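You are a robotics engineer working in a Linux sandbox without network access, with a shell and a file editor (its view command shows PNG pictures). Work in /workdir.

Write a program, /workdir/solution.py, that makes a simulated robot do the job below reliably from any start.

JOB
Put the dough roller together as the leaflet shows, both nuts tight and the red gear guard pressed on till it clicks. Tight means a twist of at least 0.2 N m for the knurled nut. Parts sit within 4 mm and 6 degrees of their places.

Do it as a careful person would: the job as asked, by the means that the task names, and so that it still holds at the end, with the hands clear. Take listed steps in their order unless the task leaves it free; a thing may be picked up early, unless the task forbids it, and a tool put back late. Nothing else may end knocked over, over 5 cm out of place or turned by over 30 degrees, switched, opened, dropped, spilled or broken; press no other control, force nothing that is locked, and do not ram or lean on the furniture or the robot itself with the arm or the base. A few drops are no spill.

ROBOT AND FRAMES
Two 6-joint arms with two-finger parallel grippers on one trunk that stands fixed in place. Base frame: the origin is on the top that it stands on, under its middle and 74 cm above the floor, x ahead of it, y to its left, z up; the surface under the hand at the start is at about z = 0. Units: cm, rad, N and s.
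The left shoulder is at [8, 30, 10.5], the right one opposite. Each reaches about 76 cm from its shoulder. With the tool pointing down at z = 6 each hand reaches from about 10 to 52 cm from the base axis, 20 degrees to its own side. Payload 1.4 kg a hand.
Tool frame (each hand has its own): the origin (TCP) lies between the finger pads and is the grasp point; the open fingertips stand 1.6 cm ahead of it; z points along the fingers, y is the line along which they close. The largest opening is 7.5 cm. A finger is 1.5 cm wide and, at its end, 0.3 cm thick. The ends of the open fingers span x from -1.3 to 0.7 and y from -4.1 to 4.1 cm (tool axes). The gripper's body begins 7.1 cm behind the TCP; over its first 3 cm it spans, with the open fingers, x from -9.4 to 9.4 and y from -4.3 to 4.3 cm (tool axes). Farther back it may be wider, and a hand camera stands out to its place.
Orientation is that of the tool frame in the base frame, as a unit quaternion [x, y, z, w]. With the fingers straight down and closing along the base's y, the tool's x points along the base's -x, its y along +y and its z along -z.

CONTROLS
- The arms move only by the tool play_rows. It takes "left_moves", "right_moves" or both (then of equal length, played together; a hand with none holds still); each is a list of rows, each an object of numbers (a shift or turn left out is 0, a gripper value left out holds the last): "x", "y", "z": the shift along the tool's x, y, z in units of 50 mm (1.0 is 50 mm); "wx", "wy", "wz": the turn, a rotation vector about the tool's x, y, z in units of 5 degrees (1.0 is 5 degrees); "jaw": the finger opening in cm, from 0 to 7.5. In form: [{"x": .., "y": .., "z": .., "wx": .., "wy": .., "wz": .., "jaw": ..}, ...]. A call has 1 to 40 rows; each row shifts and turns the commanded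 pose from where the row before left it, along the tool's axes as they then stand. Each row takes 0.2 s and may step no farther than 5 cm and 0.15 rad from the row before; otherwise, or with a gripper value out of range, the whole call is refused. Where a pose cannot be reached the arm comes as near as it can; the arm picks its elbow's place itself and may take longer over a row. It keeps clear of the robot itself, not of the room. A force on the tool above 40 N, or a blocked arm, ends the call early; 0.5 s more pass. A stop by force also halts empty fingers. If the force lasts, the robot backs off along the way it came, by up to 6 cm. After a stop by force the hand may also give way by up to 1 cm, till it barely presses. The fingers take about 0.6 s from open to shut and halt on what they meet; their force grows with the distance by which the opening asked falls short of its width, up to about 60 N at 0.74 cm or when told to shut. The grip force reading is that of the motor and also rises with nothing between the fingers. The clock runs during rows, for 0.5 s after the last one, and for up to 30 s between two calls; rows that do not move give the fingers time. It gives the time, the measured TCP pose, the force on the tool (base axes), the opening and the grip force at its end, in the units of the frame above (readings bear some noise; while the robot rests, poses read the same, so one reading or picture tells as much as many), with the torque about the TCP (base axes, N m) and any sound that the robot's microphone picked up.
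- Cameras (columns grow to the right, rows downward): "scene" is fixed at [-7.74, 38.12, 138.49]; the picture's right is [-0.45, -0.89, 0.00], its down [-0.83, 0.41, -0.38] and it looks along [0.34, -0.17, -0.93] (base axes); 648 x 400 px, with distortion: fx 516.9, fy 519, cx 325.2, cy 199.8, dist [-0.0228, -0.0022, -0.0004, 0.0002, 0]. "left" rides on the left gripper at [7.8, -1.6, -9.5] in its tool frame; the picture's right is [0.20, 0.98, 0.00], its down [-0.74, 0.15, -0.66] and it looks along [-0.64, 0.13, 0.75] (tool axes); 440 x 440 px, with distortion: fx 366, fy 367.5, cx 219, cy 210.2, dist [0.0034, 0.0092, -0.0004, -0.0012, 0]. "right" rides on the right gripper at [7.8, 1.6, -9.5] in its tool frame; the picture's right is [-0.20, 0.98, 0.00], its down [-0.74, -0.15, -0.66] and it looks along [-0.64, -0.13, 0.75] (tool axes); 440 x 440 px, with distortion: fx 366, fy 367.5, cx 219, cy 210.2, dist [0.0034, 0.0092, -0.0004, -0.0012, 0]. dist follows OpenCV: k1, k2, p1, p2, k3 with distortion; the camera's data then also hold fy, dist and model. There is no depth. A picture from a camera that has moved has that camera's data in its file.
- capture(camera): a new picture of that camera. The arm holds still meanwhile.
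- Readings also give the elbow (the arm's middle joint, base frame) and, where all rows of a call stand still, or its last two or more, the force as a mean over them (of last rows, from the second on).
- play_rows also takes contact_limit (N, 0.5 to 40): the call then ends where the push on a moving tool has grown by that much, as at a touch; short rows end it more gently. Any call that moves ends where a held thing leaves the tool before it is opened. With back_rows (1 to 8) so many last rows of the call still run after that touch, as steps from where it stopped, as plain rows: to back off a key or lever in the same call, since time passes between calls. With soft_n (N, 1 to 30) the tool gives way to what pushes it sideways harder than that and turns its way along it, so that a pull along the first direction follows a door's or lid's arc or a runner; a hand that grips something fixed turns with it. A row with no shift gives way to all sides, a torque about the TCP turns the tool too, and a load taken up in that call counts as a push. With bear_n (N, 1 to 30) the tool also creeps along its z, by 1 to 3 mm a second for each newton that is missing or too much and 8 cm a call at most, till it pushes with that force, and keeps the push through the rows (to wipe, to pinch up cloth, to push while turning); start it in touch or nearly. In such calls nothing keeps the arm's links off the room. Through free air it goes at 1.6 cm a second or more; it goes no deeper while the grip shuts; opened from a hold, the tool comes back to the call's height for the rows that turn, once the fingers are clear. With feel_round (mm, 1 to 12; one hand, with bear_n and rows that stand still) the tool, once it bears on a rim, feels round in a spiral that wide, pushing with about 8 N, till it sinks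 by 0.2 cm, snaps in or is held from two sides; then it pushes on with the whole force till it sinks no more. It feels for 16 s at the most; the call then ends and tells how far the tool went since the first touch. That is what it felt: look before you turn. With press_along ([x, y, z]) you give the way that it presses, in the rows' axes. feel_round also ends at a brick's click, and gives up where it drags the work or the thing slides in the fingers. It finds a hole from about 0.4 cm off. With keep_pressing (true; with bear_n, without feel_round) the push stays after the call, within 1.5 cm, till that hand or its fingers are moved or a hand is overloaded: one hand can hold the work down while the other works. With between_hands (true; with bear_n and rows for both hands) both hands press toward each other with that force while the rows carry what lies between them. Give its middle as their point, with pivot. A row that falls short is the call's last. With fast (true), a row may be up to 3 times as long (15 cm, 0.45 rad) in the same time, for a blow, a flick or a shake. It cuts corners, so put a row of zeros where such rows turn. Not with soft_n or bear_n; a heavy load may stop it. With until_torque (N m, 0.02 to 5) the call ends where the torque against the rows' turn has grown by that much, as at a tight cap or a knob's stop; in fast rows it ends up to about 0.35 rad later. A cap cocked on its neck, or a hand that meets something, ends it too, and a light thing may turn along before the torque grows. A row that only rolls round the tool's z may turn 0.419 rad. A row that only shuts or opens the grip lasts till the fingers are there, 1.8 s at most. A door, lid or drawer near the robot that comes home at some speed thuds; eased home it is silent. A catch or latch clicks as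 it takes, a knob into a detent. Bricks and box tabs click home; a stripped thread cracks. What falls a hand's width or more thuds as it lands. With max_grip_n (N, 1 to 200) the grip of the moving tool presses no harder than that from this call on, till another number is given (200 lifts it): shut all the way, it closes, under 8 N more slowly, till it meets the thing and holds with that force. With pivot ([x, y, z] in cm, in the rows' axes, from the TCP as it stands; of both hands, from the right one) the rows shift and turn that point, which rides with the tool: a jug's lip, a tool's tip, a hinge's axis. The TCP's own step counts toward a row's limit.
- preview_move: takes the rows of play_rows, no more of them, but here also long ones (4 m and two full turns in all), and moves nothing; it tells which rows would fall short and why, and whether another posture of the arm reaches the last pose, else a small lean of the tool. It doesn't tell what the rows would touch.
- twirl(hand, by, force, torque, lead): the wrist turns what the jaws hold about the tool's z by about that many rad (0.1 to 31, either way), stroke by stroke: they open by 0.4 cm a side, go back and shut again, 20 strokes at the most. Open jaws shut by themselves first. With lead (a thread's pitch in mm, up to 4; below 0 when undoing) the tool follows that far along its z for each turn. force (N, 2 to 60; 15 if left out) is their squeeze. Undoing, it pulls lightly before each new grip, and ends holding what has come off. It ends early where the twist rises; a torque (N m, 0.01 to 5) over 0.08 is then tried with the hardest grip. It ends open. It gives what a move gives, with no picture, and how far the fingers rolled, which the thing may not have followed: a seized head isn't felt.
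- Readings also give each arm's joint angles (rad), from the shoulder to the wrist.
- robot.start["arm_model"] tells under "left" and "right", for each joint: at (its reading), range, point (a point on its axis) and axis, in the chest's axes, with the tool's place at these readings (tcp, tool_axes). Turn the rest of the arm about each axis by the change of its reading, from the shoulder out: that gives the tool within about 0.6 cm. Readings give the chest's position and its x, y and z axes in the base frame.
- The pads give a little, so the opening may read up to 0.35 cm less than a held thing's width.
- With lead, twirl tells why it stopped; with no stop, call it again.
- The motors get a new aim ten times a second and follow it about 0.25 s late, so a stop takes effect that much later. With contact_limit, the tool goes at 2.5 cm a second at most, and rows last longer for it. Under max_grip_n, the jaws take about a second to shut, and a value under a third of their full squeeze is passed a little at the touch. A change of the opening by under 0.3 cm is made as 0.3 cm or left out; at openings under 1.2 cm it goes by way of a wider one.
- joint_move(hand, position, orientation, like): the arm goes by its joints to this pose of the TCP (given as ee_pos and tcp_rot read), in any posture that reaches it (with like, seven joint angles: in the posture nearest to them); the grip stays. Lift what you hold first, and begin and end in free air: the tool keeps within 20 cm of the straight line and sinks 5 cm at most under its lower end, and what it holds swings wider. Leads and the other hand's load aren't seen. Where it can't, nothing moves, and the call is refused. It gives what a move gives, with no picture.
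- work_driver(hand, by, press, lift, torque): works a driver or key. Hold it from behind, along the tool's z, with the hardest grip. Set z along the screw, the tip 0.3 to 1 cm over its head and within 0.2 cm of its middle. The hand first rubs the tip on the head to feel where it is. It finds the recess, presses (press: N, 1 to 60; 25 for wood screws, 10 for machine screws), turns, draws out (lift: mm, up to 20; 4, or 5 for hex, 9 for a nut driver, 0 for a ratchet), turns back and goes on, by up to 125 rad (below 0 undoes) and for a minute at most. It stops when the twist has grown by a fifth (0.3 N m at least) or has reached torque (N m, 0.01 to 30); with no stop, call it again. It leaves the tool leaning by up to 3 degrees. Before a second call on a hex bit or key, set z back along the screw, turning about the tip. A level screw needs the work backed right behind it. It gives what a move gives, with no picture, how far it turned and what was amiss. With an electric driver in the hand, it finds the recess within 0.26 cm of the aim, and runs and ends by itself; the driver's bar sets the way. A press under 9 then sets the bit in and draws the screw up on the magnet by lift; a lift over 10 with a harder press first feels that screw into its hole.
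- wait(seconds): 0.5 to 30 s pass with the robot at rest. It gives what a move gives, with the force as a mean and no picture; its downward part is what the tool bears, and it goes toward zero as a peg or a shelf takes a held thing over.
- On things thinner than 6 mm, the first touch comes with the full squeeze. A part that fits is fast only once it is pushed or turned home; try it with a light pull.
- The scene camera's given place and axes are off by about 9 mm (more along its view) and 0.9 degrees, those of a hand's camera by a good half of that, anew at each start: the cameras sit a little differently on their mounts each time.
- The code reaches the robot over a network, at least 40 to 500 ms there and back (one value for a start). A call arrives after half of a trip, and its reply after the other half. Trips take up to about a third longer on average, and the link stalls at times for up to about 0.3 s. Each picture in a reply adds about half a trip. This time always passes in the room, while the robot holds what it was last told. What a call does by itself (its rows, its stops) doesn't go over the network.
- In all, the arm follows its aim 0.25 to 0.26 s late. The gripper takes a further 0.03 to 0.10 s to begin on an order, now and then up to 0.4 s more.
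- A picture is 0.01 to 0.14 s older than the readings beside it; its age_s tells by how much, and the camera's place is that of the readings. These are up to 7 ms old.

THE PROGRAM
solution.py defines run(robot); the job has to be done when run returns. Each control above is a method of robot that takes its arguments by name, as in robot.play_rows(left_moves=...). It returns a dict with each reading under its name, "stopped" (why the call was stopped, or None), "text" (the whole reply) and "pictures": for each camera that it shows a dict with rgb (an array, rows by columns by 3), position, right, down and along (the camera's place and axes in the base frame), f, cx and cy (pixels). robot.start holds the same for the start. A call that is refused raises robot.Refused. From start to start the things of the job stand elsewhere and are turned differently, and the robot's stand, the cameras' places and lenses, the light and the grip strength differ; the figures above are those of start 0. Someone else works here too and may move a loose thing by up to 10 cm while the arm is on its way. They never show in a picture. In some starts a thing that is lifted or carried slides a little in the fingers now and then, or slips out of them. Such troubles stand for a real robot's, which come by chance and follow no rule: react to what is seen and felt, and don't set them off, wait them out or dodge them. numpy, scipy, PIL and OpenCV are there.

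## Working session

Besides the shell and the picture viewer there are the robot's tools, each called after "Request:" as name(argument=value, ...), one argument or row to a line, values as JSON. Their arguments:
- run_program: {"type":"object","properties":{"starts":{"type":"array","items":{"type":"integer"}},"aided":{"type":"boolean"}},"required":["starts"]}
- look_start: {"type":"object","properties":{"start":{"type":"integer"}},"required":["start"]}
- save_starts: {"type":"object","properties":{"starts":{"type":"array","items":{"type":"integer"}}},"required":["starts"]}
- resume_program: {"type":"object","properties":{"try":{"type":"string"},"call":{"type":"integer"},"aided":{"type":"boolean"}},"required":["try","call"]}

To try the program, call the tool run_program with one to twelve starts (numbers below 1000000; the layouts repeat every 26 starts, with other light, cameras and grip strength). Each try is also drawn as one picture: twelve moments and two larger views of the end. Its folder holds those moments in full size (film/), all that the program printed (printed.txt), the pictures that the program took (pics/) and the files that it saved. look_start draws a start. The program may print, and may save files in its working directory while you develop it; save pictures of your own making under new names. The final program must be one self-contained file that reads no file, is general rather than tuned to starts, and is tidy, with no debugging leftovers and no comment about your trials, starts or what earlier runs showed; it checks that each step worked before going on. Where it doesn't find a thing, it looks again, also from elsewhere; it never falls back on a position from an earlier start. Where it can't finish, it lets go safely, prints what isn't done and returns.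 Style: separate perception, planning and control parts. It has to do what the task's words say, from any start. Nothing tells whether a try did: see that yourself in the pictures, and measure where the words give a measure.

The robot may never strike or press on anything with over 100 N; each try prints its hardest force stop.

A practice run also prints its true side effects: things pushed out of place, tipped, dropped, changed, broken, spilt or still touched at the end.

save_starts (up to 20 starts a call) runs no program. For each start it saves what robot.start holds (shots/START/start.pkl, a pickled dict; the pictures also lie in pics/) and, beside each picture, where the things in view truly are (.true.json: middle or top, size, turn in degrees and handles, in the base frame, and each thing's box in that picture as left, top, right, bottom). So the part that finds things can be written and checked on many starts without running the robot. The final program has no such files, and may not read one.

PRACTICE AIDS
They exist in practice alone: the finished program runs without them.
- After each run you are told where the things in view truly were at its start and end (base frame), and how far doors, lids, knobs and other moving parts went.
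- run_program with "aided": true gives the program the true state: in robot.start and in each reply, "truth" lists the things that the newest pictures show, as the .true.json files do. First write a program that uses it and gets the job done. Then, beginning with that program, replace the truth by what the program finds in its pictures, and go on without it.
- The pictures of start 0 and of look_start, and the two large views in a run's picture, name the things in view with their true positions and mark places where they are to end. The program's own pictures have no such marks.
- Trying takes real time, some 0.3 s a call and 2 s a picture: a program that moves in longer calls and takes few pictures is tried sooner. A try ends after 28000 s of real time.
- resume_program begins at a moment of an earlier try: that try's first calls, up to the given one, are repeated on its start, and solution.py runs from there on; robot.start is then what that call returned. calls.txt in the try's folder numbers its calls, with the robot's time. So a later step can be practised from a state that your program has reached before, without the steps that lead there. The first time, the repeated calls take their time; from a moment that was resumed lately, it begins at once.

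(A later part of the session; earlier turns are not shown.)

```bash
cd /workdir; cat src/i_grips.py; cat src/e_calibration.py; cat src/f_world.py
```

```text
# ======================================================================================
# Planning: grips, and stops on the table where no single grip will do
# ======================================================================================

APPROACH = 3.2
TIGHT_GAP, EASY_GAP = 0.8, 1.8


def backed_off(T, distance=APPROACH):
    """The tool drawn back upward, along the faces of the fingers."""
    return shifted(T, distance * unit(UP - T[2, 1] * T[:3, 1]))


def opened(width, gap):
    return min(FULL_OPENING, width + gap)


@functools.lru_cache(20)
def turning_grips(kind):
    """Those of a kind's turning grips in which it stays clear of the palm and the camera."""
    return [grip for grip in kind.turning if all(
        kind.shape.depth(apply(grip.pose, hand_skin(side, round(opened(grip.width, EASY_GAP), 1), 0.9))).min() > 0.3 for side in SIDES)]


@dataclass(eq=False)
class Hop:
    """One carry of a thing, toward a step's seat or to it: the thing's pose before and after, as the grip takes it,
    and the cost of all the carries that it needs."""
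    thing: Thing
    step: Step
    side: str
    grip: Grip
    start: np.ndarray
    goal: np.ndarray
    final: bool
    cost: float


class GripPlanner:
    """Finds the cheapest chain of carries that brings a thing to a step's seat. The places of a chain are where the
    thing is, its seat, and stops on the table. Each has a pose in which the thing is taken and one in which it is left;
    they differ where it is left aslant, to settle by itself."""

    START, SEAT = 0, 1
    TAKE, LEAVE = 0, 1
    HOP_COST, DEAD_END = 2.5, 100.0

    def __init__(self, world, thing, step, dislike=lambda side, grip: 0, must_stop=False):
        self.world, self.thing, self.step, self.kind = world, thing, step, thing.kind
        to_come = world.due_before(self.kind)
        self.must_stop = must_stop or bool(to_come)
        self.upright = self.kind.is_upright(thing.pose)
        self.grips = [(side, grip) for side in SIDES for grip in self.kind.grips + ([] if self.upright else turning_grips(self.kind))]
        self.grips += [(side, Grip(inv(hold.pose), hold.width, 0.0)) for side, hold in world.holds.items() if hold and hold.thing is thing]
        self.dislike = np.array([self.HOP_COST + grip.cost + dislike(side, grip) for side, grip in self.grips])
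        self.now = self.surroundings()
        self.later = self.surroundings(to_come=to_come) if to_come else self.now
        self.twins, self.checked = np.array(self.kind.twins), set()
        self.seat_way = [world.frame.pose[:3, :3] @ shift for shift in step.way]
        self.places = np.array([[thing.pose] * 2, [world.frame.pose @ step.seat] * 2])
        self.costs = np.full((2, 2, len(self.grips), len(self.twins)), np.inf)
        self.costs[self.SEAT, self.LEAVE] = self.reach_costs(self.places[1:, 0], self.seat_way)[0]
        if world.is_held(thing):
            self.costs[self.START, self.TAKE, -1, 0] = 0
            self.checked.add((self.START, self.TAKE, len(self.grips) - 1, 0))
        else:
            self.costs[self.START, self.TAKE] = self.reach_costs(self.places[:1, 0], [APPROACH * UP], min(0, thing.lowest))[0]

    def surroundings(self, without=(), to_come=()):
        return {side: Surroundings(self.world, side, [self.thing, *without], True, to_come) for side in SIDES}

    def reach_costs(self, poses, way, floor=0.0):
        """For each of the thing's poses, each grip and each twin, how awkward it is for the arm; infinite if impossible."""
        tools = poses[:, None, None] @ (self.twins[None] @ np.array([grip.pose for _, grip in self.grips])[:, None])
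        costs = np.full(tools.shape[:3], np.inf)
        for side in SIDES:
            out = np.linalg.norm(tools[..., :2, 3] - shoulder(side)[:2], axis=-1)
            likely = np.array([name == side for name, _ in self.grips])[:, None] & (tools[..., 2, 2] < 0.1) & (out < 72)
            T = tools[likely]
            low = [(T[:, 2, :3] @ points.T).min(-1) + T[:, 2, 3] - floor for points in (hand_outline(side), fingers(3.0).corners)]
            likely[likely] = (low[0] > 0.3) & (low[1] > -0.3)
            T = tools[likely]
            along = [(T, SLIGHT_LEAN / 2)] + [(pose(shift) @ T, SLIGHT_LEAN) for shift in way]
            room, leaning = (np.min([self.world.leeway(side, postures_near(self.world, side, poses, share * lean))
                                     for poses, lean in along], 0) for share in (0, 1))
            cost = np.interp(room, (-0.05, 0.02, 0.07, 0.2), (5.0, 2.5, 0.6, 0)) + 2 * T[:, 2, 1] ** 2
            costs[likely] = np.where(leaning > LEAST_LEEWAY, cost + (np.maximum(0, np.abs(out[likely] - 30) - 10) / 20) ** 2, np.inf)
        return costs

    def room(self, around, place, action, index, twin):
        """How much room the hand has to spare when it takes or leaves the thing at a place, and the cost of its being little."""
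        side, grip = self.grips[index]
        T = self.places[place, action] @ self.twins[twin] @ grip.pose
        tools = [T, backed_off(T, APPROACH / 2), backed_off(T)]
        if place == self.SEAT:
            tools = [shifted(T, UP * self.step.glides)] + [shifted(T, share * shift) for shift in self.seat_way for share in (0.5, 1)]
        postures, opening = postures_near(self.world, side, np.array(tools)), opened(grip.width, TIGHT_GAP)
        own = around[side].own_gaps(postures, opening).min() if self.world.leeway(side, postures).min() > 0 else -np.inf
        if own < -0.9:
            return own, np.inf
        gaps = functools.partial(around[side].thing_gaps, spacing=0.35, loaded=False, floor=-np.inf)
        room, cost = gaps(postures, opening).min(), 4 * max(0, 1.2 - own, 1.2 - 3 * own)
        if place == self.SEAT:
            room = min(room, gaps(postures[:1], grip.width)[0], around[side].pin_gap(tools[0], opening) + 0.05)
            room -= 0.3 if self.kind is GUARD else 0.08
            return min(own, room), np.inf if room < -0.2 else cost + (6 - 20 * room) * (room < 0)
        return min(own, room - 0.15), np.inf if room < 0.15 else cost + 4 * max(0, 0.55 - room)

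    def room_to_take(self, around, enough):
        """The most room that any grip has where the thing lies, up to what is enough."""
        best, costs = -np.inf, self.costs[self.START, self.TAKE] + self.dislike[:, None]
        for flat in np.argsort(costs, None)[:np.isfinite(costs).sum()]:
            best = max(best, self.room(around, self.START, self.TAKE, *np.unravel_index(flat, costs.shape))[0])
            if best >= enough:
                return enough
        return best

    def add_stops(self, count):
        """Adds free places on the table at which the thing can be put down and gripped anew. An upright thing stays
        upright, unless it is already in the hand and the first such places have not done."""
        random, shape, spots = self.world.dice(len(self.places)), self.kind.shape, self.world.spots
        level = self.upright and not (self.world.is_held(self.thing) and len(self.places) > 2)
        rests = self.kind.rests[:1] if level else self.kind.rests[:1] * 3 + self.kind.rests
        slants = [np.eye(3)] + ([] if level or shape.radius > 5 else [turn(s * 15 * DEG) for turn in (rot_x, rot_y) for s in BOTH])
        pairs = np.array([[rest] + lying(shape, slant @ rest[:3, :3]) for rest in rests for slant in slants])
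        off_robot = np.min([np.linalg.norm((spots - foot)[:, :2], axis=1) for foot in (*map(shoulder, SIDES), 0)], 0)
        spots = spots[(depth_within(self.world.outline, spots) > shape.radius + 5) & (off_robot > shape.radius + 14)]
        stops = np.array([flat_pose(*spot[:2], random.uniform(-np.pi, np.pi)) @ pairs[random.integers(len(pairs))]
                          for spot in spots[random.integers(len(spots), size=4 * count)]])
        stops = stops[self.later['left'].space.gaps(placed(part_skin(self.kind, 1.5), stops[:, 0])) >= 2.5][:count]
        if len(stops):
            take = self.reach_costs(stops[:, self.TAKE], [APPROACH * UP])
            leave = self.reach_costs(stops[:, self.LEAVE], [APPROACH * UP]) if len(slants) > 1 else take
            way = sum(np.linalg.norm(stops[:, 0, :2, 3] - end[:2, 3], axis=1) for end in self.places[:2, 0]) / 100
            self.places = np.vstack([self.places, stops])
            self.costs = np.vstack([self.costs, np.stack([take, leave + way[:, None, None]], 1)])

    def cheapest(self, costs):
        """The cheapest chain, clear or not, as its cost and its carries (grip, from place, to place). One that does
        not get to the seat costs DEAD_END more."""
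        take, leave = costs[:, self.TAKE] + self.dislike, costs[:, self.LEAVE]
        onward = [self.DEAD_END * (np.arange(len(take)) != self.SEAT)]
        for _ in range(3):
            onward.append(np.minimum(onward[-1], (take + (leave + onward[-1][:, None]).min(0)).min(1)))
        place, total, chain = self.START, None, []
        for ahead in onward[::-1]:
            options = take[place] + leave + ahead[:, None]
            if self.must_stop and not chain:
                options[self.SEAT] = np.inf
            to, index = np.unravel_index(options.argmin(), options.shape)
            chain.append((index, place, to))
            place, total = to, total or options.min()
            if to == self.SEAT or total >= self.DEAD_END:
                break
        return total, chain

    def first_hop(self):
        """The first carry of the cheapest chain for which the hand has room throughout."""
        least = self.costs.min(-1)
        while True:
            total, chain = self.cheapest(least)
            if not np.isfinite(total):
                return None
            uses = [(place, action, index, self.costs[place, action, index].argmin())
                    for index, *places in chain for action, place in enumerate(places)]
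            for use in uses:
                extra = 0 if use in self.checked else self.room(self.now if use[0] == self.START else self.later, *use)[1]
                self.checked.add(use)
                if extra:
                    self.costs[use] += extra
                    least[use[:3]] = self.costs[use[:3]].min()
                    break
            else:
                start, goal = (self.places[place, action] @ self.twins[twin] for place, action, _, twin in uses[:2])
                return Hop(self.thing, self.step, *self.grips[uses[0][2]], start, goal, uses[1][0] == self.SEAT, total)


def best_hop(planners):
    """The best first carry that any of the planners finds, looking for stops on the table only if they are needed."""
    for count, good_enough in ((0, 2 * GripPlanner.HOP_COST + 0.8), (200, 12.0), (600, np.inf)):
        for planner in planners if count else ():
            planner.add_stops(count)
        hop = min(filter(None, (planner.first_hop() for planner in planners)), key=lambda hop: hop.cost, default=None)
        if hop and hop.cost < good_enough:
            break
    return hop


def about_to_be_shut_in(world):
    """A loose part that can be gripped now, but hardly once the parts that come before it are on the frame."""
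    for thing in world.loose():
        if np.linalg.norm(thing.middle - world.frame.middle) < 30 and world.due_before(thing.kind):
            planner = GripPlanner(world, thing, world.open_steps(thing.kind)[0])
            later = planner.room_to_take(planner.later, 0.4)
            if later < 0.4 and planner.room_to_take(planner.now, 0.6) > max(0, later + 0.1):
                return thing
    return None


def crowding(world, thing):
    """A loose part that leaves the hand no room to grip the thing."""
    planner = GripPlanner(world, thing, world.open_steps(thing.kind)[0])
    near = [other for other in world.loose() if other is not thing and np.linalg.norm(other.middle - thing.middle) < 20]
    near.sort(key=lambda other: np.linalg.norm(other.middle - thing.middle))
    return next((other for other in near if planner.room_to_take(planner.surroundings([other]), 0.1) > 0), None)


def has_room(world, side, T, without=()):
    """Whether the hand, as far open as it now is, can be at the tool pose T."""
    around, opening = Surroundings(world, side, without, alone=True), round(world.openings[side], 1)
    gap = min(around.space.gaps(apply(T, hand_skin(side, opening, 0.35))), around.pin_gap(T, opening) - 0.05)
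    return gap > -0.3 and world.leeway(side, postures_near(world, side, T[None], 2 * SLIGHT_LEAN))[0] > 0


def widest_opening(world, side, thing, T, width):
    """How far the fingers may be open on their way down to the tool pose T."""
    postures = postures_near(world, side, np.array([T, backed_off(T, APPROACH / 2)]))
    around = Surroundings(world, side, [thing], alone=True)
    for gap in (EASY_GAP, (EASY_GAP + TIGHT_GAP) / 2):
        if world.leeway(side, postures).min() > 0 and around.gaps(postures, opened(width, gap), 0.35, floor=-1).min() > 0.3 \
                and around.own_gaps(postures, opened(width, gap)).min() > 1:
            return opened(width, gap)
    return opened(width, TIGHT_GAP)


def lifted_gaps(thing, others, heights):
    """How far a thing stays from others when it is lifted by each of the heights."""
    poses = [shifted(thing.pose, UP * height) for height in heights]
    return Space([other.bulk for other in others if other is not thing]).gaps(placed(part_skin(thing.kind, 0.5), poses))


def lying_on(world, thing):
    """A loose part that would come along or fall if the thing were lifted."""
    return next((other for other in world.loose() if lifted_gaps(thing, [other], np.arange(0.7, 4, 0.3)).min() < -0.12), None)


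def lift_to_clear(world, thing):
    """How far a thing has to be lifted straight up to be free of the frame and all else."""
    heights = np.arange(APPROACH - 0.3, 10)
    return heights[(lifted_gaps(thing, world.things, heights) > 0.35).argmax()]


def circling(world, side, nut, T, place):
    """The tool's poses round a nut's axis, clockwise from T, and at which of them the arm can be."""
    tools = np.array([turned(T, place, a) for a in np.arange(60) * -6 * DEG])
    postures = world.calibration.posture(side, tools)
    fine = world.leeway(side, postures) > 0.04
    if fine.any():
        around = Surroundings(world, side, [nut], alone=True)
        opening = opened(NUT_WIDTH, TIGHT_GAP)
        fine[fine] = (around.gaps(postures[fine], opening, 0.5, loaded=False) > 0.15) & (around.own_gaps(postures[fine], opening) > 0.8)
    return tools, fine


def longest_stroke(world, side, nut):
    """The tool's poses, counted from the nut's place, for the longest clockwise stroke that a grip allows."""
    best, best_score, place = [], -np.inf, nut.pose[:3, 3]
    for grip in NUT.grips:
        tools, fine = circling(world, side, nut, pose(place) @ grip.pose, place)
        for first in np.flatnonzero(fine & ~np.roll(fine, 1)):
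            count = np.roll(fine, -first).argmin()
            if count - 2 * grip.cost > best_score:
                best, best_score = pose(-place) @ np.roll(tools, -first, 0)[:count], count - 2 * grip.cost
    return best


# ======================================================================================
# Perception: where the hands truly are
# ======================================================================================

@dataclass(eq=False)
class View:
    """The frame's pose in the tool's axes at some joint readings. `place` is where the frame stood, if it may have moved since."""
    side: str
    posture: np.ndarray
    seen: np.ndarray
    weight: np.ndarray
    place: np.ndarray = None


class Calibration:
    """Learns each arm's joint offsets and the shift of its foot from its camera's views of the frame."""

    SPREAD = np.r_[np.array([0.6, 0.7, 0.5, 2.0, 1.3, 2.6]) * DEG, 0.45, 0.3, 0.12]
    FRAME_SPREAD = np.array([0.3, 0.3, 1.5 * DEG])
    TOOL_SAG = pose((-0.12, 0.0, -0.15))
    PIVOT = pose((0, 0, 8))
    SLOP = np.diag(np.r_[[0.06] * 3, [0.1 * DEG] * 3] ** 2)

    def __init__(self):
        self.errors = {side: np.zeros(9) for side in SIDES}
        self.start_over(np.eye(4))

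    def start_over(self, frame):
        """Begins anew from the pose at which the frame has been found."""
        self.found_at, self.frame_error, self.views = np.array([*frame[:2, 3], yaw_of(frame)]), np.zeros(3), []

    def true_tool(self, side, q, errors=None):
        errors = self.errors[side] if errors is None else errors
        return pose(errors[6:]) @ tool_at(side, q + errors[:6]) @ self.TOOL_SAG

    def posture(self, side, T):
        """The joint readings at which the tool truly has this pose (or these poses)."""
        errors = self.errors[side]
        return posture_for(side, pose(-errors[6:]) @ T @ inv(self.TOOL_SAG)) - errors[:6]

    def doubt_frame(self):
        """The frame may have been pushed: the views so far still tell about the arms, but new ones are to find its place."""
        for view in self.recent:
            view.place = self.frame
        self.found_at, self.frame_error = self.found_at + self.frame_error, np.zeros(3)

    def is_sound(self, side):
        return sum(view.side == side for view in self.views) >= 3 and len(self.recent) >= 2

    @property
    def recent(self):
        return [view for view in self.views if view.place is None]

    @property
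    def frame(self):
        return flat_pose(*self.found_at + self.frame_error)

    def add(self, side, q, seen, information):
        """Takes in the frame's pose in the tool's axes, as seen at the joint readings q. Of many views from
        nearly one posture, only the newest counts."""
        spread = np.linalg.inv(carried(information, self.PIVOT) + np.eye(6)) + self.SLOP
        self.views = [view for view in self.views if view.side != side or np.abs(view.posture - q).max() > 4 * DEG]
        self.views.append(View(side, q, seen @ self.PIVOT, np.linalg.cholesky(np.linalg.inv(spread)).T))
        self.solve()

    def solve(self):
        sides, postures, seen, weights = (np.array([getattr(view, name) for view in self.views])
                                          for name in ('side', 'posture', 'seen', 'weight'))
        recent = np.array([view.place is None for view in self.views])
        from_frame = np.array([np.eye(4) if view.place is None else inv(view.place @ self.PIVOT) for view in self.views])

        def misfit(x):
            tools = np.zeros_like(seen)
            for side, errors in zip(SIDES, x[:18].reshape(2, 9) * self.SPREAD):
                tools[sides == side] = self.true_tool(side, postures[sides == side], errors)
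            from_frame[recent] = inv(flat_pose(*self.found_at + x[18:] * self.FRAME_SPREAD) @ self.PIVOT)
            D = from_frame @ tools @ seen
            steps = np.c_[D[:, :3, 3], Rotation.from_matrix(D[:, :3, :3]).as_rotvec()]
            return np.r_[np.einsum('nij,nj->ni', weights, steps).ravel(), x]

        x = np.r_[np.concatenate([self.errors[side] / self.SPREAD for side in SIDES]), self.frame_error / self.FRAME_SPREAD]
        for loss in ('linear', 'soft_l1'):
            x = least_squares(misfit, x, loss=loss, f_scale=2.5, max_nfev=10).x
        self.errors = dict(zip(SIDES, x[:18].reshape(2, 9) * self.SPREAD))
        self.frame_error = x[18:] * self.FRAME_SPREAD


# ======================================================================================
# What is known
# ======================================================================================

class Setback(Exception):
    """Something did not work out; the job takes stock and tries again in another way."""


class Lost(Setback):
    """A part is no longer where it was; the job takes stock and goes after it."""


@dataclass(eq=False)
class Hold:
    """A thing between the fingers, and its pose in the tool's axes. `bias` is by how much it seems to be off a place on
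    the frame when it is truly there."""
    thing: Thing
    pose: np.ndarray
    width: float
    bias: np.ndarray = field(default_factory=lambda: np.zeros(3))


class World:
    """What is known about the robot and the things around it. `seated` tells which thing each step has put on the frame,
    `slack` how far those that are not yet fast stand above their seats, `strayed` where a part of a kind was lost,
    and `spots` where the bare table is within reach."""

    def __init__(self):
        self.calibration = Calibration()
        self.things, self.seated, self.slack, self.strayed = [], {}, {}, {}
        self.postures, self.openings, self.holds = {}, {}, dict.fromkeys(SIDES)
        self.outline, self.spots, self.setbacks = None, None, 0

    def dice(self, seed=0):
        """Random numbers for planning, which come out differently after each setback."""
        return np.random.default_rng([seed, self.setbacks])

    @property
    def frame(self):
        return next((thing for thing in self.things if thing.kind is FRAME), None)

    def tool(self, side):
        return self.calibration.true_tool(side, self.postures[side])

    def leeway(self, side, postures):
        """The leeway of joints that read like this, whether their stops are met as they read or as they truly stand."""
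        return np.minimum(leeway(postures), leeway(postures + self.calibration.errors[side][:6]) + 0.03)

    def seat(self, step):
        return shifted(self.frame.pose @ step.seat, UP * self.slack.get(step, 0))

    def is_done(self, step):
        return step in self.seated and step not in self.slack

    def open_steps(self, kind):
        return [step for stage in STAGES for step in stage if step.kind is kind and step not in self.seated]

    def due_before(self, kind):
        """The parts that are yet to go on the frame before those of a kind do, as they will sit there."""
        earlier = itertools.takewhile(lambda stage: stage[0].kind is not kind, STAGES)
        return [Thing(step.kind, self.seat(step)) for stage in earlier for step in stage if step not in self.seated]

    def is_held(self, thing):
        return any(hold and hold.thing is thing for hold in self.holds.values())

    def is_on_base(self, thing):
        """Whether a part has fallen on the frame's base."""
        over = self.frame and depth_within(apply(self.frame.pose, BASE_CORNERS)[:, :2], thing.middle) > 0
        return bool(over and thing.kind.grips and thing.lowest < BASE_TOP + 0.8)

    def loose(self, kind=None):
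        """The things of a kind, or the parts of any kind, that are not yet on the frame."""
        return [thing for thing in self.things
                if (thing.kind is kind if kind else thing.kind.grips) and thing not in self.seated.values()]

    def missing(self):
        return [kind for group in BY_SIZE for kind in group for _ in range(kind.count - sum(t.kind is kind for t in self.things))]

    def add(self, kind, T):
        self.things.append(Thing(kind, T))
        if kind is FRAME:
            self.calibration.start_over(T)
            self.refresh()

    def set_in(self, step, thing):
        self.seated[step] = thing
        if step.kind is NUT:
            self.slack[step] = step.catch

    def unseat(self, step):
        self.slack.pop(step, None)
        return self.seated.pop(step)

    def lose(self, thing):
        self.things.remove(thing)
        self.strayed[thing.kind] = thing.middle

    def drop(self, side):
        """Takes it that the held thing has fallen straight down, until a picture tells better."""
        thing, self.holds[side] = self.holds[side].thing, None
        thing.pose, thing.exact = shifted(thing.pose, -UP * thing.lowest), False
        thing.pose = shifted(thing.pose, UP * BASE_TOP * self.is_on_base(thing))
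        self.strayed[thing.kind] = thing.middle

    def refresh(self):
        """Lets the frame follow the calibration, the seated parts the frame and the held ones their hands."""
        if self.frame:
            self.frame.pose = self.calibration.frame
            for step, thing in self.seated.items():
                thing.pose = self.seat(step)
        for side, hold in self.holds.items():
            if hold:
                hold.thing.pose = self.tool(side) @ hold.pose
```

```bash
cd /workdir; sed -n 150,265p src/c_parts.py; cat dev/ed.py; cat resume.txt; ls runs/044_start153/st | head -80 | tr '\n' ' '
```

```text
def guard_kind():
    shape = Shape([box((0.99, 1.23), (-2.77, 2.77), (0, 11.88), 'red'), box((-1.23, 1.23), (-2.77, 2.77), (11.64, 11.88), 'red')]
                  + [box((-1.23, 1.23), (s * 2.53, s * 2.77), (0, 11.88), 'red') for s in BOTH])
    grips = [grip for x, z, cost in ((0.2, 9.6, 0), (0.6, 10.4, 0.5), (0.2, 8.0, 0.5), (0.9, 10.8, 1.2), (0.7, 8.8, 0.8), (-0.3, 10.4, 0.8))
             for grip in grips_at((x, 0, z), Y, -Z, 5.6, cost, range(-70, 50, 10))]
    grips += [grip for s in BOTH for y, z, cost in ((2.2, 10.4, 2.0), (1.9, 10.9, 3.6))
              for grip in grips_at((0, s * y, z), X, -Z, 2.5, cost, range(-30, 70, 10))]
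    turning = [grip for z in (1.8, 6.0, 10.0) for grip in grips_round((0.2, 0, z), Y, -Z, 5.6, range(0, 90, 15))]
    turning += [grip for s in BOTH for grip in grips_round((0, s * 2.3, 11.2), X, -Z, 2.5, range(0, 90, 15))]
    rests = lying(shape, np.eye(3), ON_FACE, ON_FACE.T, ON_SIDE, ON_SIDE.T, UPSIDE_DOWN)
    return Kind('guard', shape, 1, rests=rests, grips=grips, turning=turning)


def plate_kind():
    holes = [ring(circle((s * UPRIGHT_X, 0), 0.39, 16), 2, 0.48) for s in BOTH]
    shape = Shape([box((-8, 8), (-2.5, 2.5), (0.02, 0.48), 'white')]
                  + [box((s * 5.41, s * 5.78), (-2.5, 2.5), (0.48, 1.68), 'white') for s in BOTH], holes)
    grips = [grip for x in (0, -1.5, 1.5) for grip in grips_at((x, 0, 0.04), Y, -Z, 5.0, 0.6 + 0.3 * x * x)]
    grips += [grip for s in BOTH for y in (0, -1.0, 1.0, -2.0, 2.0)
              for grip in grips_at((s * 5.6, y, 0.68), X, -Z, 0.4, 0.3 * y * y, (0, 10, 20, 27, 32, 36, 40, -10, -20))]
    grips += [grip for s in BOTH for y in (-2.3, 2.3) for grip in grips_at((s * 5.6, y, 0.68), X, -Z, 0.4, 2.0, (34, 37, 40, 43))]
    usual = lying(shape, np.eye(3), rot_x(15 * DEG), rot_y(7 * DEG)) + [pose(1.2 * UP)]
    return Kind('plate', shape, 2, [np.eye(4), HALF_TURN], usual[:1], grips, usual=usual)


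def roll_rest_kind():
    solids = [box((-8.5, 8.5), (-6, 6), (0, 0.4), 'brown')]
    for x, y in itertools.product((-6.9, 6.9), (-4.5, 4.5)):
        solids.append(box((x - 0.5, x + 0.5), (y - 1.2, y + 1.2), (0.4, 4.0), 'brown'))
        solids += [box((x - 0.5, x + 0.5), (y + s * 0.7, y + s * 1.2), (4.0, 4.8), 'brown') for s in BOTH]
    return Kind('roll rest', Shape(solids, spacing=0.3), twins=[np.eye(4), HALF_TURN])


def plate_rest_kind():
    solids = [box((s * 3.5, s * 4.5), (-7.2, 7.2), (0, 1.2), 'brown') for s in BOTH] + [box((-3.5, 3.5), (-0.5, 0.5), (0, 0.8), 'brown')]
    return Kind('plate rest', Shape(solids, spacing=0.3), twins=[np.eye(4), HALF_TURN])


def leaflet_kind():
    sheet = prism([(0, 0), (0.6, 0), (13.6, 26.5), (13, 26.7)], 0, -21, 21, 'steel')
    prop = prism([(8, 15), (19.5, 0), (8, 0)], 0, -19, 19, 'steel')
    return Kind('leaflet', Shape([sheet], spacing=0.6), behind=[prop, box((-150, 150), (19, 40), (0, 150), 'wall')])


FRAME, CAP, NUT, GUARD, PLATE = frame_kind(), cap_kind(), nut_kind(), guard_kind(), plate_kind()
SHORT_BEARING = bearing_kind('short bearing', 2.4, 'brass', [(0, 0.22, 0), (1.2, 0.9, 1.0), (-1.2, 0.9, 1.0), (1.5, 0.9, 2.0), (-1.5, 0.9, 2.0)])
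TALL_BEARING = bearing_kind('tall bearing', 4.2, 'black', [(0, 1.7, 0)])
PLAIN_ROLL, WHEEL_ROLL = roll_kind('plain roll', False), roll_kind('handwheel roll', True)
ROLL_REST, PLATE_REST, LEAFLET = roll_rest_kind(), plate_rest_kind(), leaflet_kind()
ROLLING_PIN = Kind('rolling pin', Shape([rod((0, 2.75), 2.75, 0, -13, 13, 'wood'), rod((0, 2.75), 1.3, 0, -21, 21, 'wood')], spacing=0.5),
                   twins=[np.eye(4), HALF_TURN])
SMALL_PARTS = [CAP, TALL_BEARING, SHORT_BEARING, NUT]
BY_SIZE = [[LEAFLET], [FRAME], [WHEEL_ROLL, PLAIN_ROLL, PLATE], [GUARD], [ROLL_REST], [PLATE_REST], [ROLLING_PIN], SMALL_PARTS]


@dataclass(eq=False)
class Step:
    """A part's place in the frame's axes. `way` holds the shifts from that place, in their order, through which the
    part comes to it; at the last one it is still free. `catch` is how far above its place a thread or clip stops it,
    and `glides` how far above it the part may be let go, to slide home by itself."""
    kind: Kind
    seat: np.ndarray
    way: list
    catch: float = 0.0
    glides: float = 0.0

    @property
    def legs(self):
        return list(zip(self.way, self.way[1:] + [np.r_[self.way[-1][:2], self.catch]]))


def straight_down(kind, x, y, z, *levels, **more):
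    return Step(kind, pose((x, y, z)), [UP * (level - z) for level in levels], **more)


# The steps in the leaflet's order; those within one list may come in either order.
ENDS = (-UPRIGHT_X, UPRIGHT_X)
STAGES = [
    [straight_down(SHORT_BEARING, x, 0, SLOT_FLOOR, UPRIGHT_TOP + 0.45) for x in ENDS],
    [straight_down(PLAIN_ROLL, 0, 0, SLOT_FLOOR + 1.56, UPRIGHT_TOP + 1.2, SLOT_FLOOR + 4.6)],
    [straight_down(TALL_BEARING, x, 0, SLOT_FLOOR + 2.4, UPRIGHT_TOP + 0.45) for x in ENDS],
    [straight_down(WHEEL_ROLL, 0, 0, SLOT_FLOOR + 5.76, UPRIGHT_TOP + 1.9)],
    [straight_down(CAP, x, 0, UPRIGHT_TOP, STUD_TOP + 0.4) for x in ENDS],
    [straight_down(NUT, x, STUD_Y, UPRIGHT_TOP + 1.2, STUD_TOP + 0.4, catch=0.6) for x in ENDS],
    [Step(GUARD, pose((10.15, 0, BASE_TOP)), [np.array([2.0, 0, 2.3]), np.array([0.35, 0, 2.3])], catch=0.6)],
    [straight_down(PLATE, 0, s * PLATE_Y, WING_TOP + 0.2, PLATE_PIN_TOP + 0.7, glides=0.25) for s in BOTH]]
CAPPED_FRAME = Shape(FRAME.shape.solids + [CAP.shape.solids[0].moved(pose((x, 0, UPRIGHT_TOP))) for x in ENDS],
                     [ring(circle((x, s * STUD_Y), 0.378, 16), 2, UPRIGHT_TOP + 1.2) for x in ENDS for s in BOTH], 0.25)


@dataclass(eq=False)
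class Thing:
    """Something on the table. `exact` tells that a hand's camera has measured it since it last moved."""
    kind: Kind
    pose: np.ndarray
    exact: bool = False

    @property
    def middle(self):
        return apply(self.pose, self.kind.shape.middle)

    @property
    def lowest(self):
        return apply(self.pose, self.kind.shape.corners)[:, 2].min()

    @property
    def extent(self):
        """The corners of the box around it."""
        return apply(self.pose, list(itertools.product(*zip(self.kind.shape.low, self.kind.shape.high))))

    @property
    def bulk(self):
        """The solids to keep clear of."""
        return [solid.moved(self.pose) for solid in self.kind.shape.solids + self.kind.behind]
def sub(p,a,b):
    p='/workdir/'+(p if '/' in p else 'src/'+p); s=open(p).read(); assert s.count(a)==1,(p,a,s.count(a)); open(p,'w').write(s.replace(a,b))
def cut(p,a,b,new):
    """replaces from the start of a up to (not including) b; b None = to the end"""
    p='/workdir/'+(p if '/' in p else 'src/'+p); s=open(p).read(); assert s.count(a)==1,(p,a,s.count(a)); i=s.index(a); j=len(s) if b is None else s.index(b,i); open(p,'w').write(s[:i]+new+s[j:])
017_start15
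110.pkl 135.pkl 152.pkl 178.pkl 202.pkl 229.pkl 256.pkl 280.pkl 402.pkl 432.pkl 445.pkl 450.pkl 455.pkl 460.pkl 465.pkl 470.pkl 475.pkl 480.pkl 485.pkl 490.pkl 495.pkl 5.pkl 50.pkl 500.pkl 505.pkl 510.pkl 75.pkl 
```

```bash
cd /workdir; cat exp/aid.py; cat dev/replay.py dev/variants.py dev/repshow.py | head -120
```

```text
# ---------------- dev only ----------------
import pickle, time, traceback, os, builtins, glob
_LOG=None
def print(*a,**k):
    global _LOG
    _LOG=_LOG or open('log.txt','w',buffering=1); builtins.print(*a,file=_LOG,**k)
np.set_printoptions(precision=2, suppress=True, linewidth=220)
cv2.setNumThreads(1)
class Spy:
    def __init__(s,robot): s.r=robot; s.start=robot.start; s.Refused=robot.Refused; s.n=0; s.loud=False; s.pics=0; s.t=0; s.last=robot.start
    def __getattr__(s,name):
        def f(**k):
            s.n+=1; r=getattr(s.r,name)(**k); s.t=r.get('time',s.t); s.pics+=len(r.get('pictures') or ())
            if name!='capture': s.last=r
            extra={a:v for a,v in r.items() if not a.startswith(('left_','right_','chest','truth','pict','text','time','stopped','taken','stops')) and 'allow' not in a}
            if name!='capture' and (r['stopped'] or extra or s.loud or name!='play_rows' or 'until_torque' in k or 'max_grip_n' in k):
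                h='left' if 'left_moves' in k or k.get('hand')=='left' else 'right'
                print(f'  #{s.n} {h[0]}',{a:v for a,v in k.items() if 'moves' not in a},'STOP:'+str(r['stopped']).replace('the force on the tool changed by as much as was asked','touch').replace('stopped in ','').split('; the commanded')[0][:120] if r['stopped'] else '',r[h+'_ee_pos'],'F',r[h+'_contact_force'],'M',r[h+'_wrist_torque'],'o',r[h+'_opening'],str(extra)[:200] if extra else '')
            return r
        return f
SPY=None
def brief(T): return np.r_[T[:3,3],np.degrees(rotvec(T[:3,:3]))]
def lies(T): return np.r_[T[:3,3],np.degrees([yaw_of(T),tilt_of(T)])].round(1)
def spy_on(cls,name,show,before=None):
    old=getattr(cls,name)
    def new(self,*a,**k):
        if before: before(self,*a)
        out=old(self,*a,**k)
        if show: show(self,out,*a)
        return out
    setattr(cls,name,new)
CPU=collections.Counter()
def timed(owner,name):
    old=getattr(owner,name) if owner else globals()[name]
    def new(*a,**k):
        t=time.process_time()
        try: return old(*a,**k)
        finally: CPU[name]+=time.process_time()-t
    setattr(owner,name,new) if owner else globals().__setitem__(name,new)
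for o,n in ((None,'find_path'),(None,'best_hop'),(None,'viewpoint'),(None,'about_to_be_shut_in'),(None,'longest_stroke'),(None,'parking'),(Overview,'add'),(Overview,'take_stock'),(Sight,'look'),(Sight,'frame_in'),(Sight,'held_in'),(Sight,'recognise'),(Sight,'thing_in'),(Calibration,'solve'),(GripPlanner,'__init__')): timed(o,n)
LASTFIT=[None]; FITS=[]
def _fit(f,out,*a): LASTFIT[0]=out; FITS.append((f,out))
spy_on(EdgeFitter,'refine',_fit)
def sup(): return '%.2f/%d'%max((f.support,f.count) for _,f in FITS) if FITS else '-'
def clear(*a): FITS.clear()
OVER={}
def overlay(pic,items):
    key=id(pic)
    if OVER.get('key')!=key or OVER['n']!=SPY.n: OVER.update(key=key,n=SPY.n,im=cv2.resize((255*(pic.rgb[...,::-1]/255.)**0.8).astype(np.uint8),None,fx=2,fy=2,interpolation=cv2.INTER_CUBIC))
    im=OVER['im']
    for f,T in items:
        i=f.in_view(T)
        if not len(i): continue
        uv,n=f.layout(T,i); d,w=f.offsets(uv,n,1.0)
        for (u,v),ww in zip((uv+.5)*2-.5,w): cv2.circle(im,(int(u*16),int(v*16)),12,(0,255,0) if ww>.4 else (0,0,255),-1,cv2.LINE_AA,4)
    os.makedirs('ov',exist_ok=True); cv2.imwrite(f'ov/{SPY.n}.jpg',im,[1,80])
def ov(s,p,t): overlay(p,[(s.fitter(p,t),p.local(t.pose))])
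def show_held(s,out,p):
    h=s.world.holds[p.side]; print(f'  #{SPY.n} held {out} {sup()}',brief(h.pose)); ov(s,p,h.thing)
def show_thing(s,out,p,t,*a): print(f'  #{SPY.n} thing {t.kind.name} {out} {sup()}',lies(t.pose)); ov(s,p,t)
def show_rec(s,out,p,f,t): out,plain=out; print(f'  #{SPY.n} recognise {t.kind.name} {out is not None} {sup()}','' if plain else 'UNFACED',lies(t.pose if out is None else out),'' if out is None or t.kind.lie_alike(out,t.pose) else 'UNLIKE'); overlay(p,[(s.fitter(p,t),p.local(t.pose if out is None else out))])
def show_frame(s,out,p):
    SUP[0]=sup(); ov(s,p,Thing(FRAME,out) if 0 else s.world.frame)
    if not s.world.holds[p.side]: print(f'  #{SPY.n} frame {p.side[0]} {sup()}',lies(out))
SUP=['']
spy_on(Sight,'held_in',show_held,clear); spy_on(Sight,'thing_in',show_thing,clear); spy_on(Sight,'recognise',show_rec,clear); spy_on(Sight,'frame_in',show_frame,clear)
spy_on(Sight,'off_seat',lambda s,out,*a: print('     off_seat',None if out is None else lies(out) if a[1].kind is NUT else brief(out)))
spy_on(Handler,'misplacement',lambda s,out,side,place: print(f'     off z{place[2,3]:.1f}',out[0],f'{out[1]/DEG:.1f}deg frame {SUP[0]} F',s.arms.forces[side]))
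spy_on(Handler,'rejudge_distance',lambda h,out,side,l: out and print('     bias',h.world.holds[side].bias))
spy_on(World,'add',lambda w,out,k,T: print(f'  #{SPY.n} + {k.name}',lies(T)))
spy_on(World,'lose',lambda w,out,t: print(f'  #{SPY.n} - {t.kind.name}',lies(t.pose)))
spy_on(World,'drop',None,lambda w,side: print(f'  #{SPY.n} DROP {w.holds[side].thing.kind.name}',lies(w.holds[side].thing.pose),'in frame',lies(inv(w.frame.pose)@w.holds[side].thing.pose)))
spy_on(Arms,'tap',None,lambda a,side,T,way,depth,stir=0: print(f'  #{SPY.n+1} tap',stir or ''))
spy_on(Arms,'press_to_click',lambda a,out,side,d: print(f'  #{SPY.n} press {out}',a.read[side][:3,3]-P0[0],a.forces[side]),lambda a,side,d: P0.__setitem__(0,a.read[side][:3,3]))
P0=[0]
spy_on(Job,'carry',None,lambda j,h: print(f'== #{SPY.n} t{SPY.t:.0f} carry {h.thing.kind.name} {h.side} cost {h.cost:.1f} {"final" if h.final else "stop"} from',lies(h.start),'to',lies(h.goal),'grip',brief(h.grip.pose).round(1),h.grip.width))
spy_on(Handler,'tighten',None,lambda h,side,step,stroke: print(f'== #{SPY.n} t{SPY.t:.0f} tighten {side} {len(stroke)}'))
spy_on(Scout,'hunt',None,lambda s,k: print(f'== #{SPY.n} hunt {k.name}'))
spy_on(Job,'free_hands',None,lambda j,a: print(f'  #{SPY.n} free_hands',a))
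KINDS=[k for g in BY_SIZE for k in g]; FLAT=[s for g in STAGES for s in g]; STATIC=KINDS+FLAT+[g for k in KINDS for g in k.grips+k.turning]; SID={id(o):i for i,o in enumerate(STATIC)}
CLASSES={n:c for n,c in list(globals().items()) if isinstance(c,type) and n in 'Job World Arms Sight Scout Handler Overview Picture Calibration Thing Hold Hop Fit Grip View'.split()}
class Saver(pickle.Pickler):
    def persistent_id(s,o): return 'spy' if isinstance(o,Spy) else SID[id(o)] if id(o) in SID else 'c'+o.__name__ if isinstance(o,type) and CLASSES.get(o.__name__) is o else None
    def reducer_override(s,o): return (blank,(type(o),),{k:v for k,v in vars(o).items() if k not in('smooth','slope_x','slope_y','grain','edge_maps')}) if type(o).__name__ in CLASSES and not isinstance(o,type) else NotImplemented
import copyreg
def blank(c): return c.__new__(c)
blank=copyreg.__newobj__
class Loader(pickle.Unpickler):
    def persistent_load(s,i): return SPY if i=='spy' else STATIC[i] if isinstance(i,int) else CLASSES[i[1:]]
def save(job,*a):
    os.makedirs('st',exist_ok=True); o=job.sight.overview; t=o.tint; o.tint=t.astype(np.float16)
    with open(f'st/{SPY.n}.pkl','wb') as f: Saver(f).dump(job)
    o.tint=t; print(f'SAVED {SPY.n} t{SPY.t:.0f} cpu {time.process_time():.0f}')
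def load(path):
    job=Loader(open(path,'rb')).load(); o=job.sight.overview; o.tint=o.tint.astype(np.float32); return job
spy_on(Job,'advance',None,save)
spy_on(Arms,'settle',lambda a,out,side,T,*l: out>0.35 and print(f'  #{SPY.n} settle miss',a.world.tool(side)[:3,3]-T[:3,3],l,a.forces[side]))
spy_on(Arms,'feel_to',lambda a,out,side,T,*l: out and distance(a.world.tool(side),T)[0]>0.45 and print(f'  #{SPY.n} felt miss',a.world.tool(side)[:3,3]-T[:3,3],a.forces[side]))
class Enough(BaseException): pass
def _cap(job):
    if SPY.t>3400 or job.world.setbacks>=CAP_SETBACKS: raise Enough()
CAP_SETBACKS=16
spy_on(Job,'advance',None,_cap)
def traced(name):
    old=getattr(Job,name)
    def new(s,*a):
        try: return old(s,*a)
        except Setback: raise
        except Exception: print(traceback.format_exc()); builtins.print('BUG'); raise
    setattr(Job,name,new)
traced('advance'); traced('free_hands')
DROPPED=set()
def _sabotage(h,hop):
    if not os.path.exists('/workdir/sabotage.txt') or hop.step.kind not in SMALL_PARTS or hop.step.kind in DROPPED: return
    DROPPED.add(hop.step.kind); w,side=h.world,hop.side; hold=w.holds[side]; rng=np.random.default_rng(int(abs(w.frame.pose[0,3])*1000)+len(DROPPED))
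    seat=hop.step.kind.twin_nearest(hop.step.seat,inv(w.frame.pose)@hop.goal)
    for _ in range(40):
        at=np.array([rng.uniform(-5,5),rng.choice([-1,1])*rng.uniform(3.5,6),rng.uniform(11,15)]); P=seat.copy(); P[:3,3]=at; T=w.frame.pose@P@inv(hold.pose)
        q=eased(w,side,T)
        if q is not None and Surroundings(w,side).gaps(q[None],6.)[0]>1: break
    else: return
    h.arms.travel(side,q); print('SABOTAGE',at); w.holds[side]=None; h.arms.set_jaw(side,6); w.holds[side]=hold; h.arms.set_jaw(side,0)
spy_on(Handler,'fit',None,_sabotage)
spy_on(Scout,'found_on_base',lambda s,out,k: print(f'  #{SPY.n} found_on_base',out))
def run(robot):
    global SPY
    SPY=Spy(robot)
    try:
        if robot.start['time']>0.5:
            path=open('/workdir/resume.txt').read().strip(); SPY.n=int(path.split('/')[-1][:-4]); job=load(path); job.scout.survey=lambda: None
            job.arms.take(robot.start) if 'left_ee_pos' in robot.start else 0
        else: job=Job(SPY)
        job.run(); save(job)
    except Enough: print('Not done: gave up (dev)'); builtins.print('GAVE UP')
    except Exception: print(traceback.format_exc()); builtins.print('CRASH')
    print('END calls',SPY.n,'pics',SPY.pics,'t',SPY.t,'cpu',round(time.process_time()),{k:round(v) for k,v in CPU.items()})
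"""replay.py VARIANT NAMES: replays held_in variants on the saved in-hand pictures -> /tmp/rep_VARIANT.pkl"""
from st import *
from scipy.spatial.distance import cdist
import multiprocessing as mp
cv2.setNumThreads(1)
SET=pickle.load(open('heldset.pkl','rb'))
def pic_of(c,s,job):
    p=loadpic(s['file']); p.side=side=c['side']; S=job.sight
    q=posture_for(side,p.pose@inv(S.given[side])); job.world.postures[side]=q; job.world.openings[side]=c['width']-0.03
    p.pose=job.world.calibration.true_tool(side,q)@S.mounts[side]
    p.veil=S.fingers_in(p,side,3); p.veil[385:]=1
    return p
def setup(c):
    job=state(c['run'],c['n']); w=job.world; kind=[k for k in KINDS if k.name==c['name']][0]
    for t in w.loose(kind): w.things.remove(t)
    thing=Thing(kind,np.eye(4)); w.things.append(thing); G=c['G'].copy()
    H0=c['shots'][0]['H']
    if distance(H0,G)[0]<0.4 and distance(H0,G)[1]<2*DEG: G=H0.copy()
    w.holds={s:None for s in SIDES}; w.holds[c['side']]=Hold(thing,G,c['width'])
    return job
def one(a):
    c,variant=a; job=setup(c); out=[]; import variants
    for s in c['shots'][:14]:
        p=pic_of(c,s,job); job.world.refresh()
        r=getattr(variants,variant)(job.sight,p); out.append((job.world.holds[c['side']].pose.copy(),r))
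    return out
if __name__=='__main__':
    v=sys.argv[1]; names=sys.argv[2].split(',')
    cs=[c for c in SET if any(n in c['name'] for n in names) or names==['all']]
    with mp.Pool(2) as P: res=P.map(one,[(c,v) for c in cs],4)
    f=f'/tmp/rep_{v}.pkl'; old=pickle.load(open(f,'rb')) if os.path.exists(f) else {}
    old.update({(c['run'],c['n']):r for c,r in zip(cs,res)}); pickle.dump(old,open(f,'wb'))
import sys
globals().update({k:v for k,v in vars(sys.modules['lib']).items() if not k.startswith('__')})
from scipy.spatial.distance import cdist
def old(self,picture): return self.held_in(picture)
def evidence(f,T,lam=0.3):
    index=f.in_view(T)
    if len(index)<10: return 0,0
    pixels,across=f.layout(T,index)
    share=1/np.exp(-cdist(pixels,pixels,'sqeuclidean')/4.5).sum(1)
    return share@(f.offsets(pixels,across,0.8)[1]-lam),share.sum()
def fair(self,picture,lam=0.3,per=0.0):
    hold, mount = self.world.holds[picture.side], self.mounts[picture.side]
    fitter, T = self.fitter(picture, hold.thing), inv(mount) @ hold.pose
    tight,trust = (carried(firmness(0.4, 0.05, 0.3, 0.01, t, 0.01), hold.pose) for t in (0.01,0.1))
    weight, gain = (10, 0.12) if hold.thing.kind is PLATE else (1, 0.03)
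    best = fitter.refine(T, T, firmness(*[1e-5] * 6), (0.8,)); e,n=evidence(fitter,T,lam); slid=fitter.slide(T,40)
    for fit, margin in ((fitter.refine(T, T, weight * trust, (3, 2, 1.4, 1, 0.8)), 0.03),
                        (fitter.refine(slid, T, tight, (6, 4, 3, 2, 1.4, 1, 0.8)), gain),
                        (fitter.refine(slid, T, trust, (6, 4, 3, 2, 1.4, 1, 0.8)), gain)):
        e2,n2=evidence(fitter,fit.pose,lam); e2-=per*n2*distance(fit.pose,T)[1]/DEG
        if fit.support > 0.35 and e2>e+margin*n:
            best, hold.pose, e, n = fit, hold.thing.kind.twin_nearest(mount @ fit.pose, hold.pose), e2, n2
    self.world.refresh()
    return best.support > 0.3
def fair2(s,p): return fair(s,p,0.3,0.005)
from st import *
SET=pickle.load(open('heldset.pkl','rb')); R={v:pickle.load(open(f'/tmp/rep_{v}.pkl','rb')) for v in sys.argv[2:]}
def pit(H,G): return np.degrees(rotvec(H[:3,:3]@G[:3,:3].T))[1]
for name in sys.argv[1].split(','):
    cs=[c for c in SET if c['name']==name and c['final'] and not c['shots'][0]['tap'] and all((c['run'],c['n']) in r for r in R.values())]
    for c in cs:
        c['k']=k=min(13,max(i for i,s in enumerate(c['shots']) if not s['tap']))
        c['p']={'log':[pit(s['H'],c['G']) for s in c['shots'][:14]],**{v:[pit(H,c['G']) for H,_ in r[c['run'],c['n']]] for v,r in R.items()}}
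    print(name,len(cs),{v:np.percentile([abs(c['p'][v][c['k']]) for c in cs],[50,90,97,100]).round(1).tolist() for v in ['log',*R]})
    for c in cs:
        last=list(R)[-1]; d=max(distance(s['H'],H)[0] for s,(H,_) in zip(c['shots'][:c['k']+1][-1:],R[last][c['run'],c['n']][c['k']:]))
        if max(abs(p[c['k']]) for p in c['p'].values())>3.5 or d>0.3:
            print('  ',c['run'][:3]+'_'+c['run'][9:],c['n'],'L%.0f'%c['lean'],'n%d'%len(c['shots']),'ok' if c['ok'] else 'FAIL','d%.2f'%d,' | '.join(' '.join('%.0f'%x for x in p[:c['k']+3]) for p in c['p'].values()))
```

```bash
cd /workdir; grep -n "carry nut" runs/044_start153/log.txt | cut -c1-200; awk '/#40[0-9] .*carry nut/{p=1} p{print; n++} n>42{exit}' runs/044_start153/log.txt | cut -c1-190; cat dev/nuts.py
```

```text
280:== #259 t554 carry nut right cost 5.4 final from [  29.3    5.     0.2 -120.7    0.6] to [  57.3  -26.9   12.4 -178.8    0. ] grip [  0.7   0.    2.1 173.9   0.  -46.6] 2.7
423:== #405 t886 carry nut right cost 7.1 final from [  20.7   26.9    0.3 -113.9    1.5] to [  54.5  -12.9   12.4 -158.8    0. ] grip [  0.7   0.    2.1 173.9   0.  -46.6] 2.7
== #405 t886 carry nut right cost 7.1 final from [  20.7   26.9    0.3 -113.9    1.5] to [  54.5  -12.9   12.4 -158.8    0. ] grip [  0.7   0.    2.1 173.9   0.  -46.6] 2.7
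  #407 thing nut True 0.77/365 [  21.5   26.6    0.9 -113.9    1.7]
  #410 r {'max_grip_n': 200}  [21.08, 26.11, 2.96] F [-1.5, -1.0, 0.3] M [0.0, -0.03, -0.03] o 2.56 
  #411 felt miss [-0.02 -0.19 -0.47] [-0.2 -0.9 -1.1]
  #412 held True 0.76/290 [   0.57    0.      1.84 -173.98    0.01   46.02]
  #414 held True 0.74/291 [   0.57    0.      1.84 -173.98    0.01   46.02]
     off z14.2 [ 0.39 -0.22  0.66] 0.8deg frame 0.63/97 F [-1.4 -0.3 -1.2]
  #416 held True 0.71/291 [   0.57    0.      1.84 -173.98    0.01   46.02]
     off z14.2 [ 0.05  0.04 -0.42] 0.7deg frame 0.70/98 F [5.6 2.3 1.6]
  #417 tap 
  #418 held True 0.71/290 [   0.57    0.      1.84 -173.98    0.01   46.02]
     off z13.0 [-0.29 -0.13  0.77] 0.8deg frame 0.69/98 F [2.4 1.1 2.1]
  #419 tap 
  #420 held True 0.71/291 [   0.57    0.      1.84 -173.98    0.01   46.02]
     off z13.0 [ 0.02 -0.08  0.36] 0.5deg frame 0.73/103 F [ 1.7  0.4 -0.5]
  #423 r {}  [54.52, -12.72, 16.19] F [-0.3, 0.2, -0.4] M [0.04, 0.02, -0.02] o 3.55 {'heard': 'thud'}
  #425 r {'seconds': 1.2}  [54.59, -12.74, 18.15] F [0.1, 0.3, 0.3] M [0.02, -0.02, -0.03] o 3.55 
  #426 frame r 0.58/170 [ 53.5 -20.3   0.1 101.1   0.2]
  #426 thing nut False 0.12/316 [ 54.5 -12.9  13.1 101.1   0.2]
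     off_seat None
  #428 frame r 0.59/917 [ 53.5 -20.4  -0.1 101.1   0.3]
  #428 thing nut False 0.39/338 [ 54.6 -13.   13.  101.1   0.3]
     off_seat None
  #430 frame r 0.66/396 [ 53.6 -20.5  -0.  101.3   0.2]
  #430 thing nut False 0.16/349 [ 54.7 -13.1  13.  101.3   0.2]
     off_seat None
  #430 - nut [ 54.7 -13.1  13.  101.3   0.2]
Setback: the nut is not to be seen on the frame
  #430 free_hands False
SAVED 432 t942 cpu 165
  #433 + nut [  65.9  -16.9    1.4 -175.    90. ]
  #435 frame r 0.68/485 [ 53.5 -20.5  -0.  101.1   0.3]
  #437 frame r 0.67/490 [ 53.5 -20.3   0.  101.5   0.2]
  #439 recognise nut False 0.34/280 UNFACED [  65.9  -16.9    1.4 -175.    90. ] 
  #441 recognise nut True 0.65/237  [ 65.8 -16.8   1.7   2.1 179.6] UNLIKE
  #443 recognise nut True 0.71/313  [ 65.8 -16.8   1.7   0.9 179.5] 
Setback: no way to bring the nut to its place
  #443 free_hands False
SAVED 445 t980 cpu 184
  #448 recognise nut True 0.50/263  [ 65.8 -16.8   1.7  -6.1 180. ] 
Setback: no way to bring the nut to its place
  #448 free_hands False
SAVED 450 t1004 cpu 197
import re,sys,glob
for d in sorted(sum((glob.glob(f'/workdir/runs/{r}_start*') for r in sys.argv[1:]),[])):
    try: L=open(d+'/log.txt').read().split('\n')
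    except: continue
    i=0
    while i<len(L):
        if L[i].startswith('==') and 'carry nut' in L[i] and 'final' in L[i]:
            j=i+1; offs=[]; taps=0; res='?'; call=0
            while j<len(L) and not L[j].startswith('==') and not L[j].startswith('SAVED'):
                if ' held ' in L[j]: call=int(L[j].split()[0][1:])
                if 'off z13.0' in L[j]: offs.append((call,L[j]))
                if ' tap' in L[j]: taps+=1
                if 'off_seat' in L[j]: res=L[j].strip()
                if 'Setback' in L[j]: res=L[j]
                j+=1
            if offs:
                c,o=offs[-1]; print(d.split('/')[-1],c,L[i].split()[5],'taps',taps,re.search(r'\[.*?\]',o).group(0),re.search(r'frame \S+',o).group(0),res[:45])
        i+=1
```

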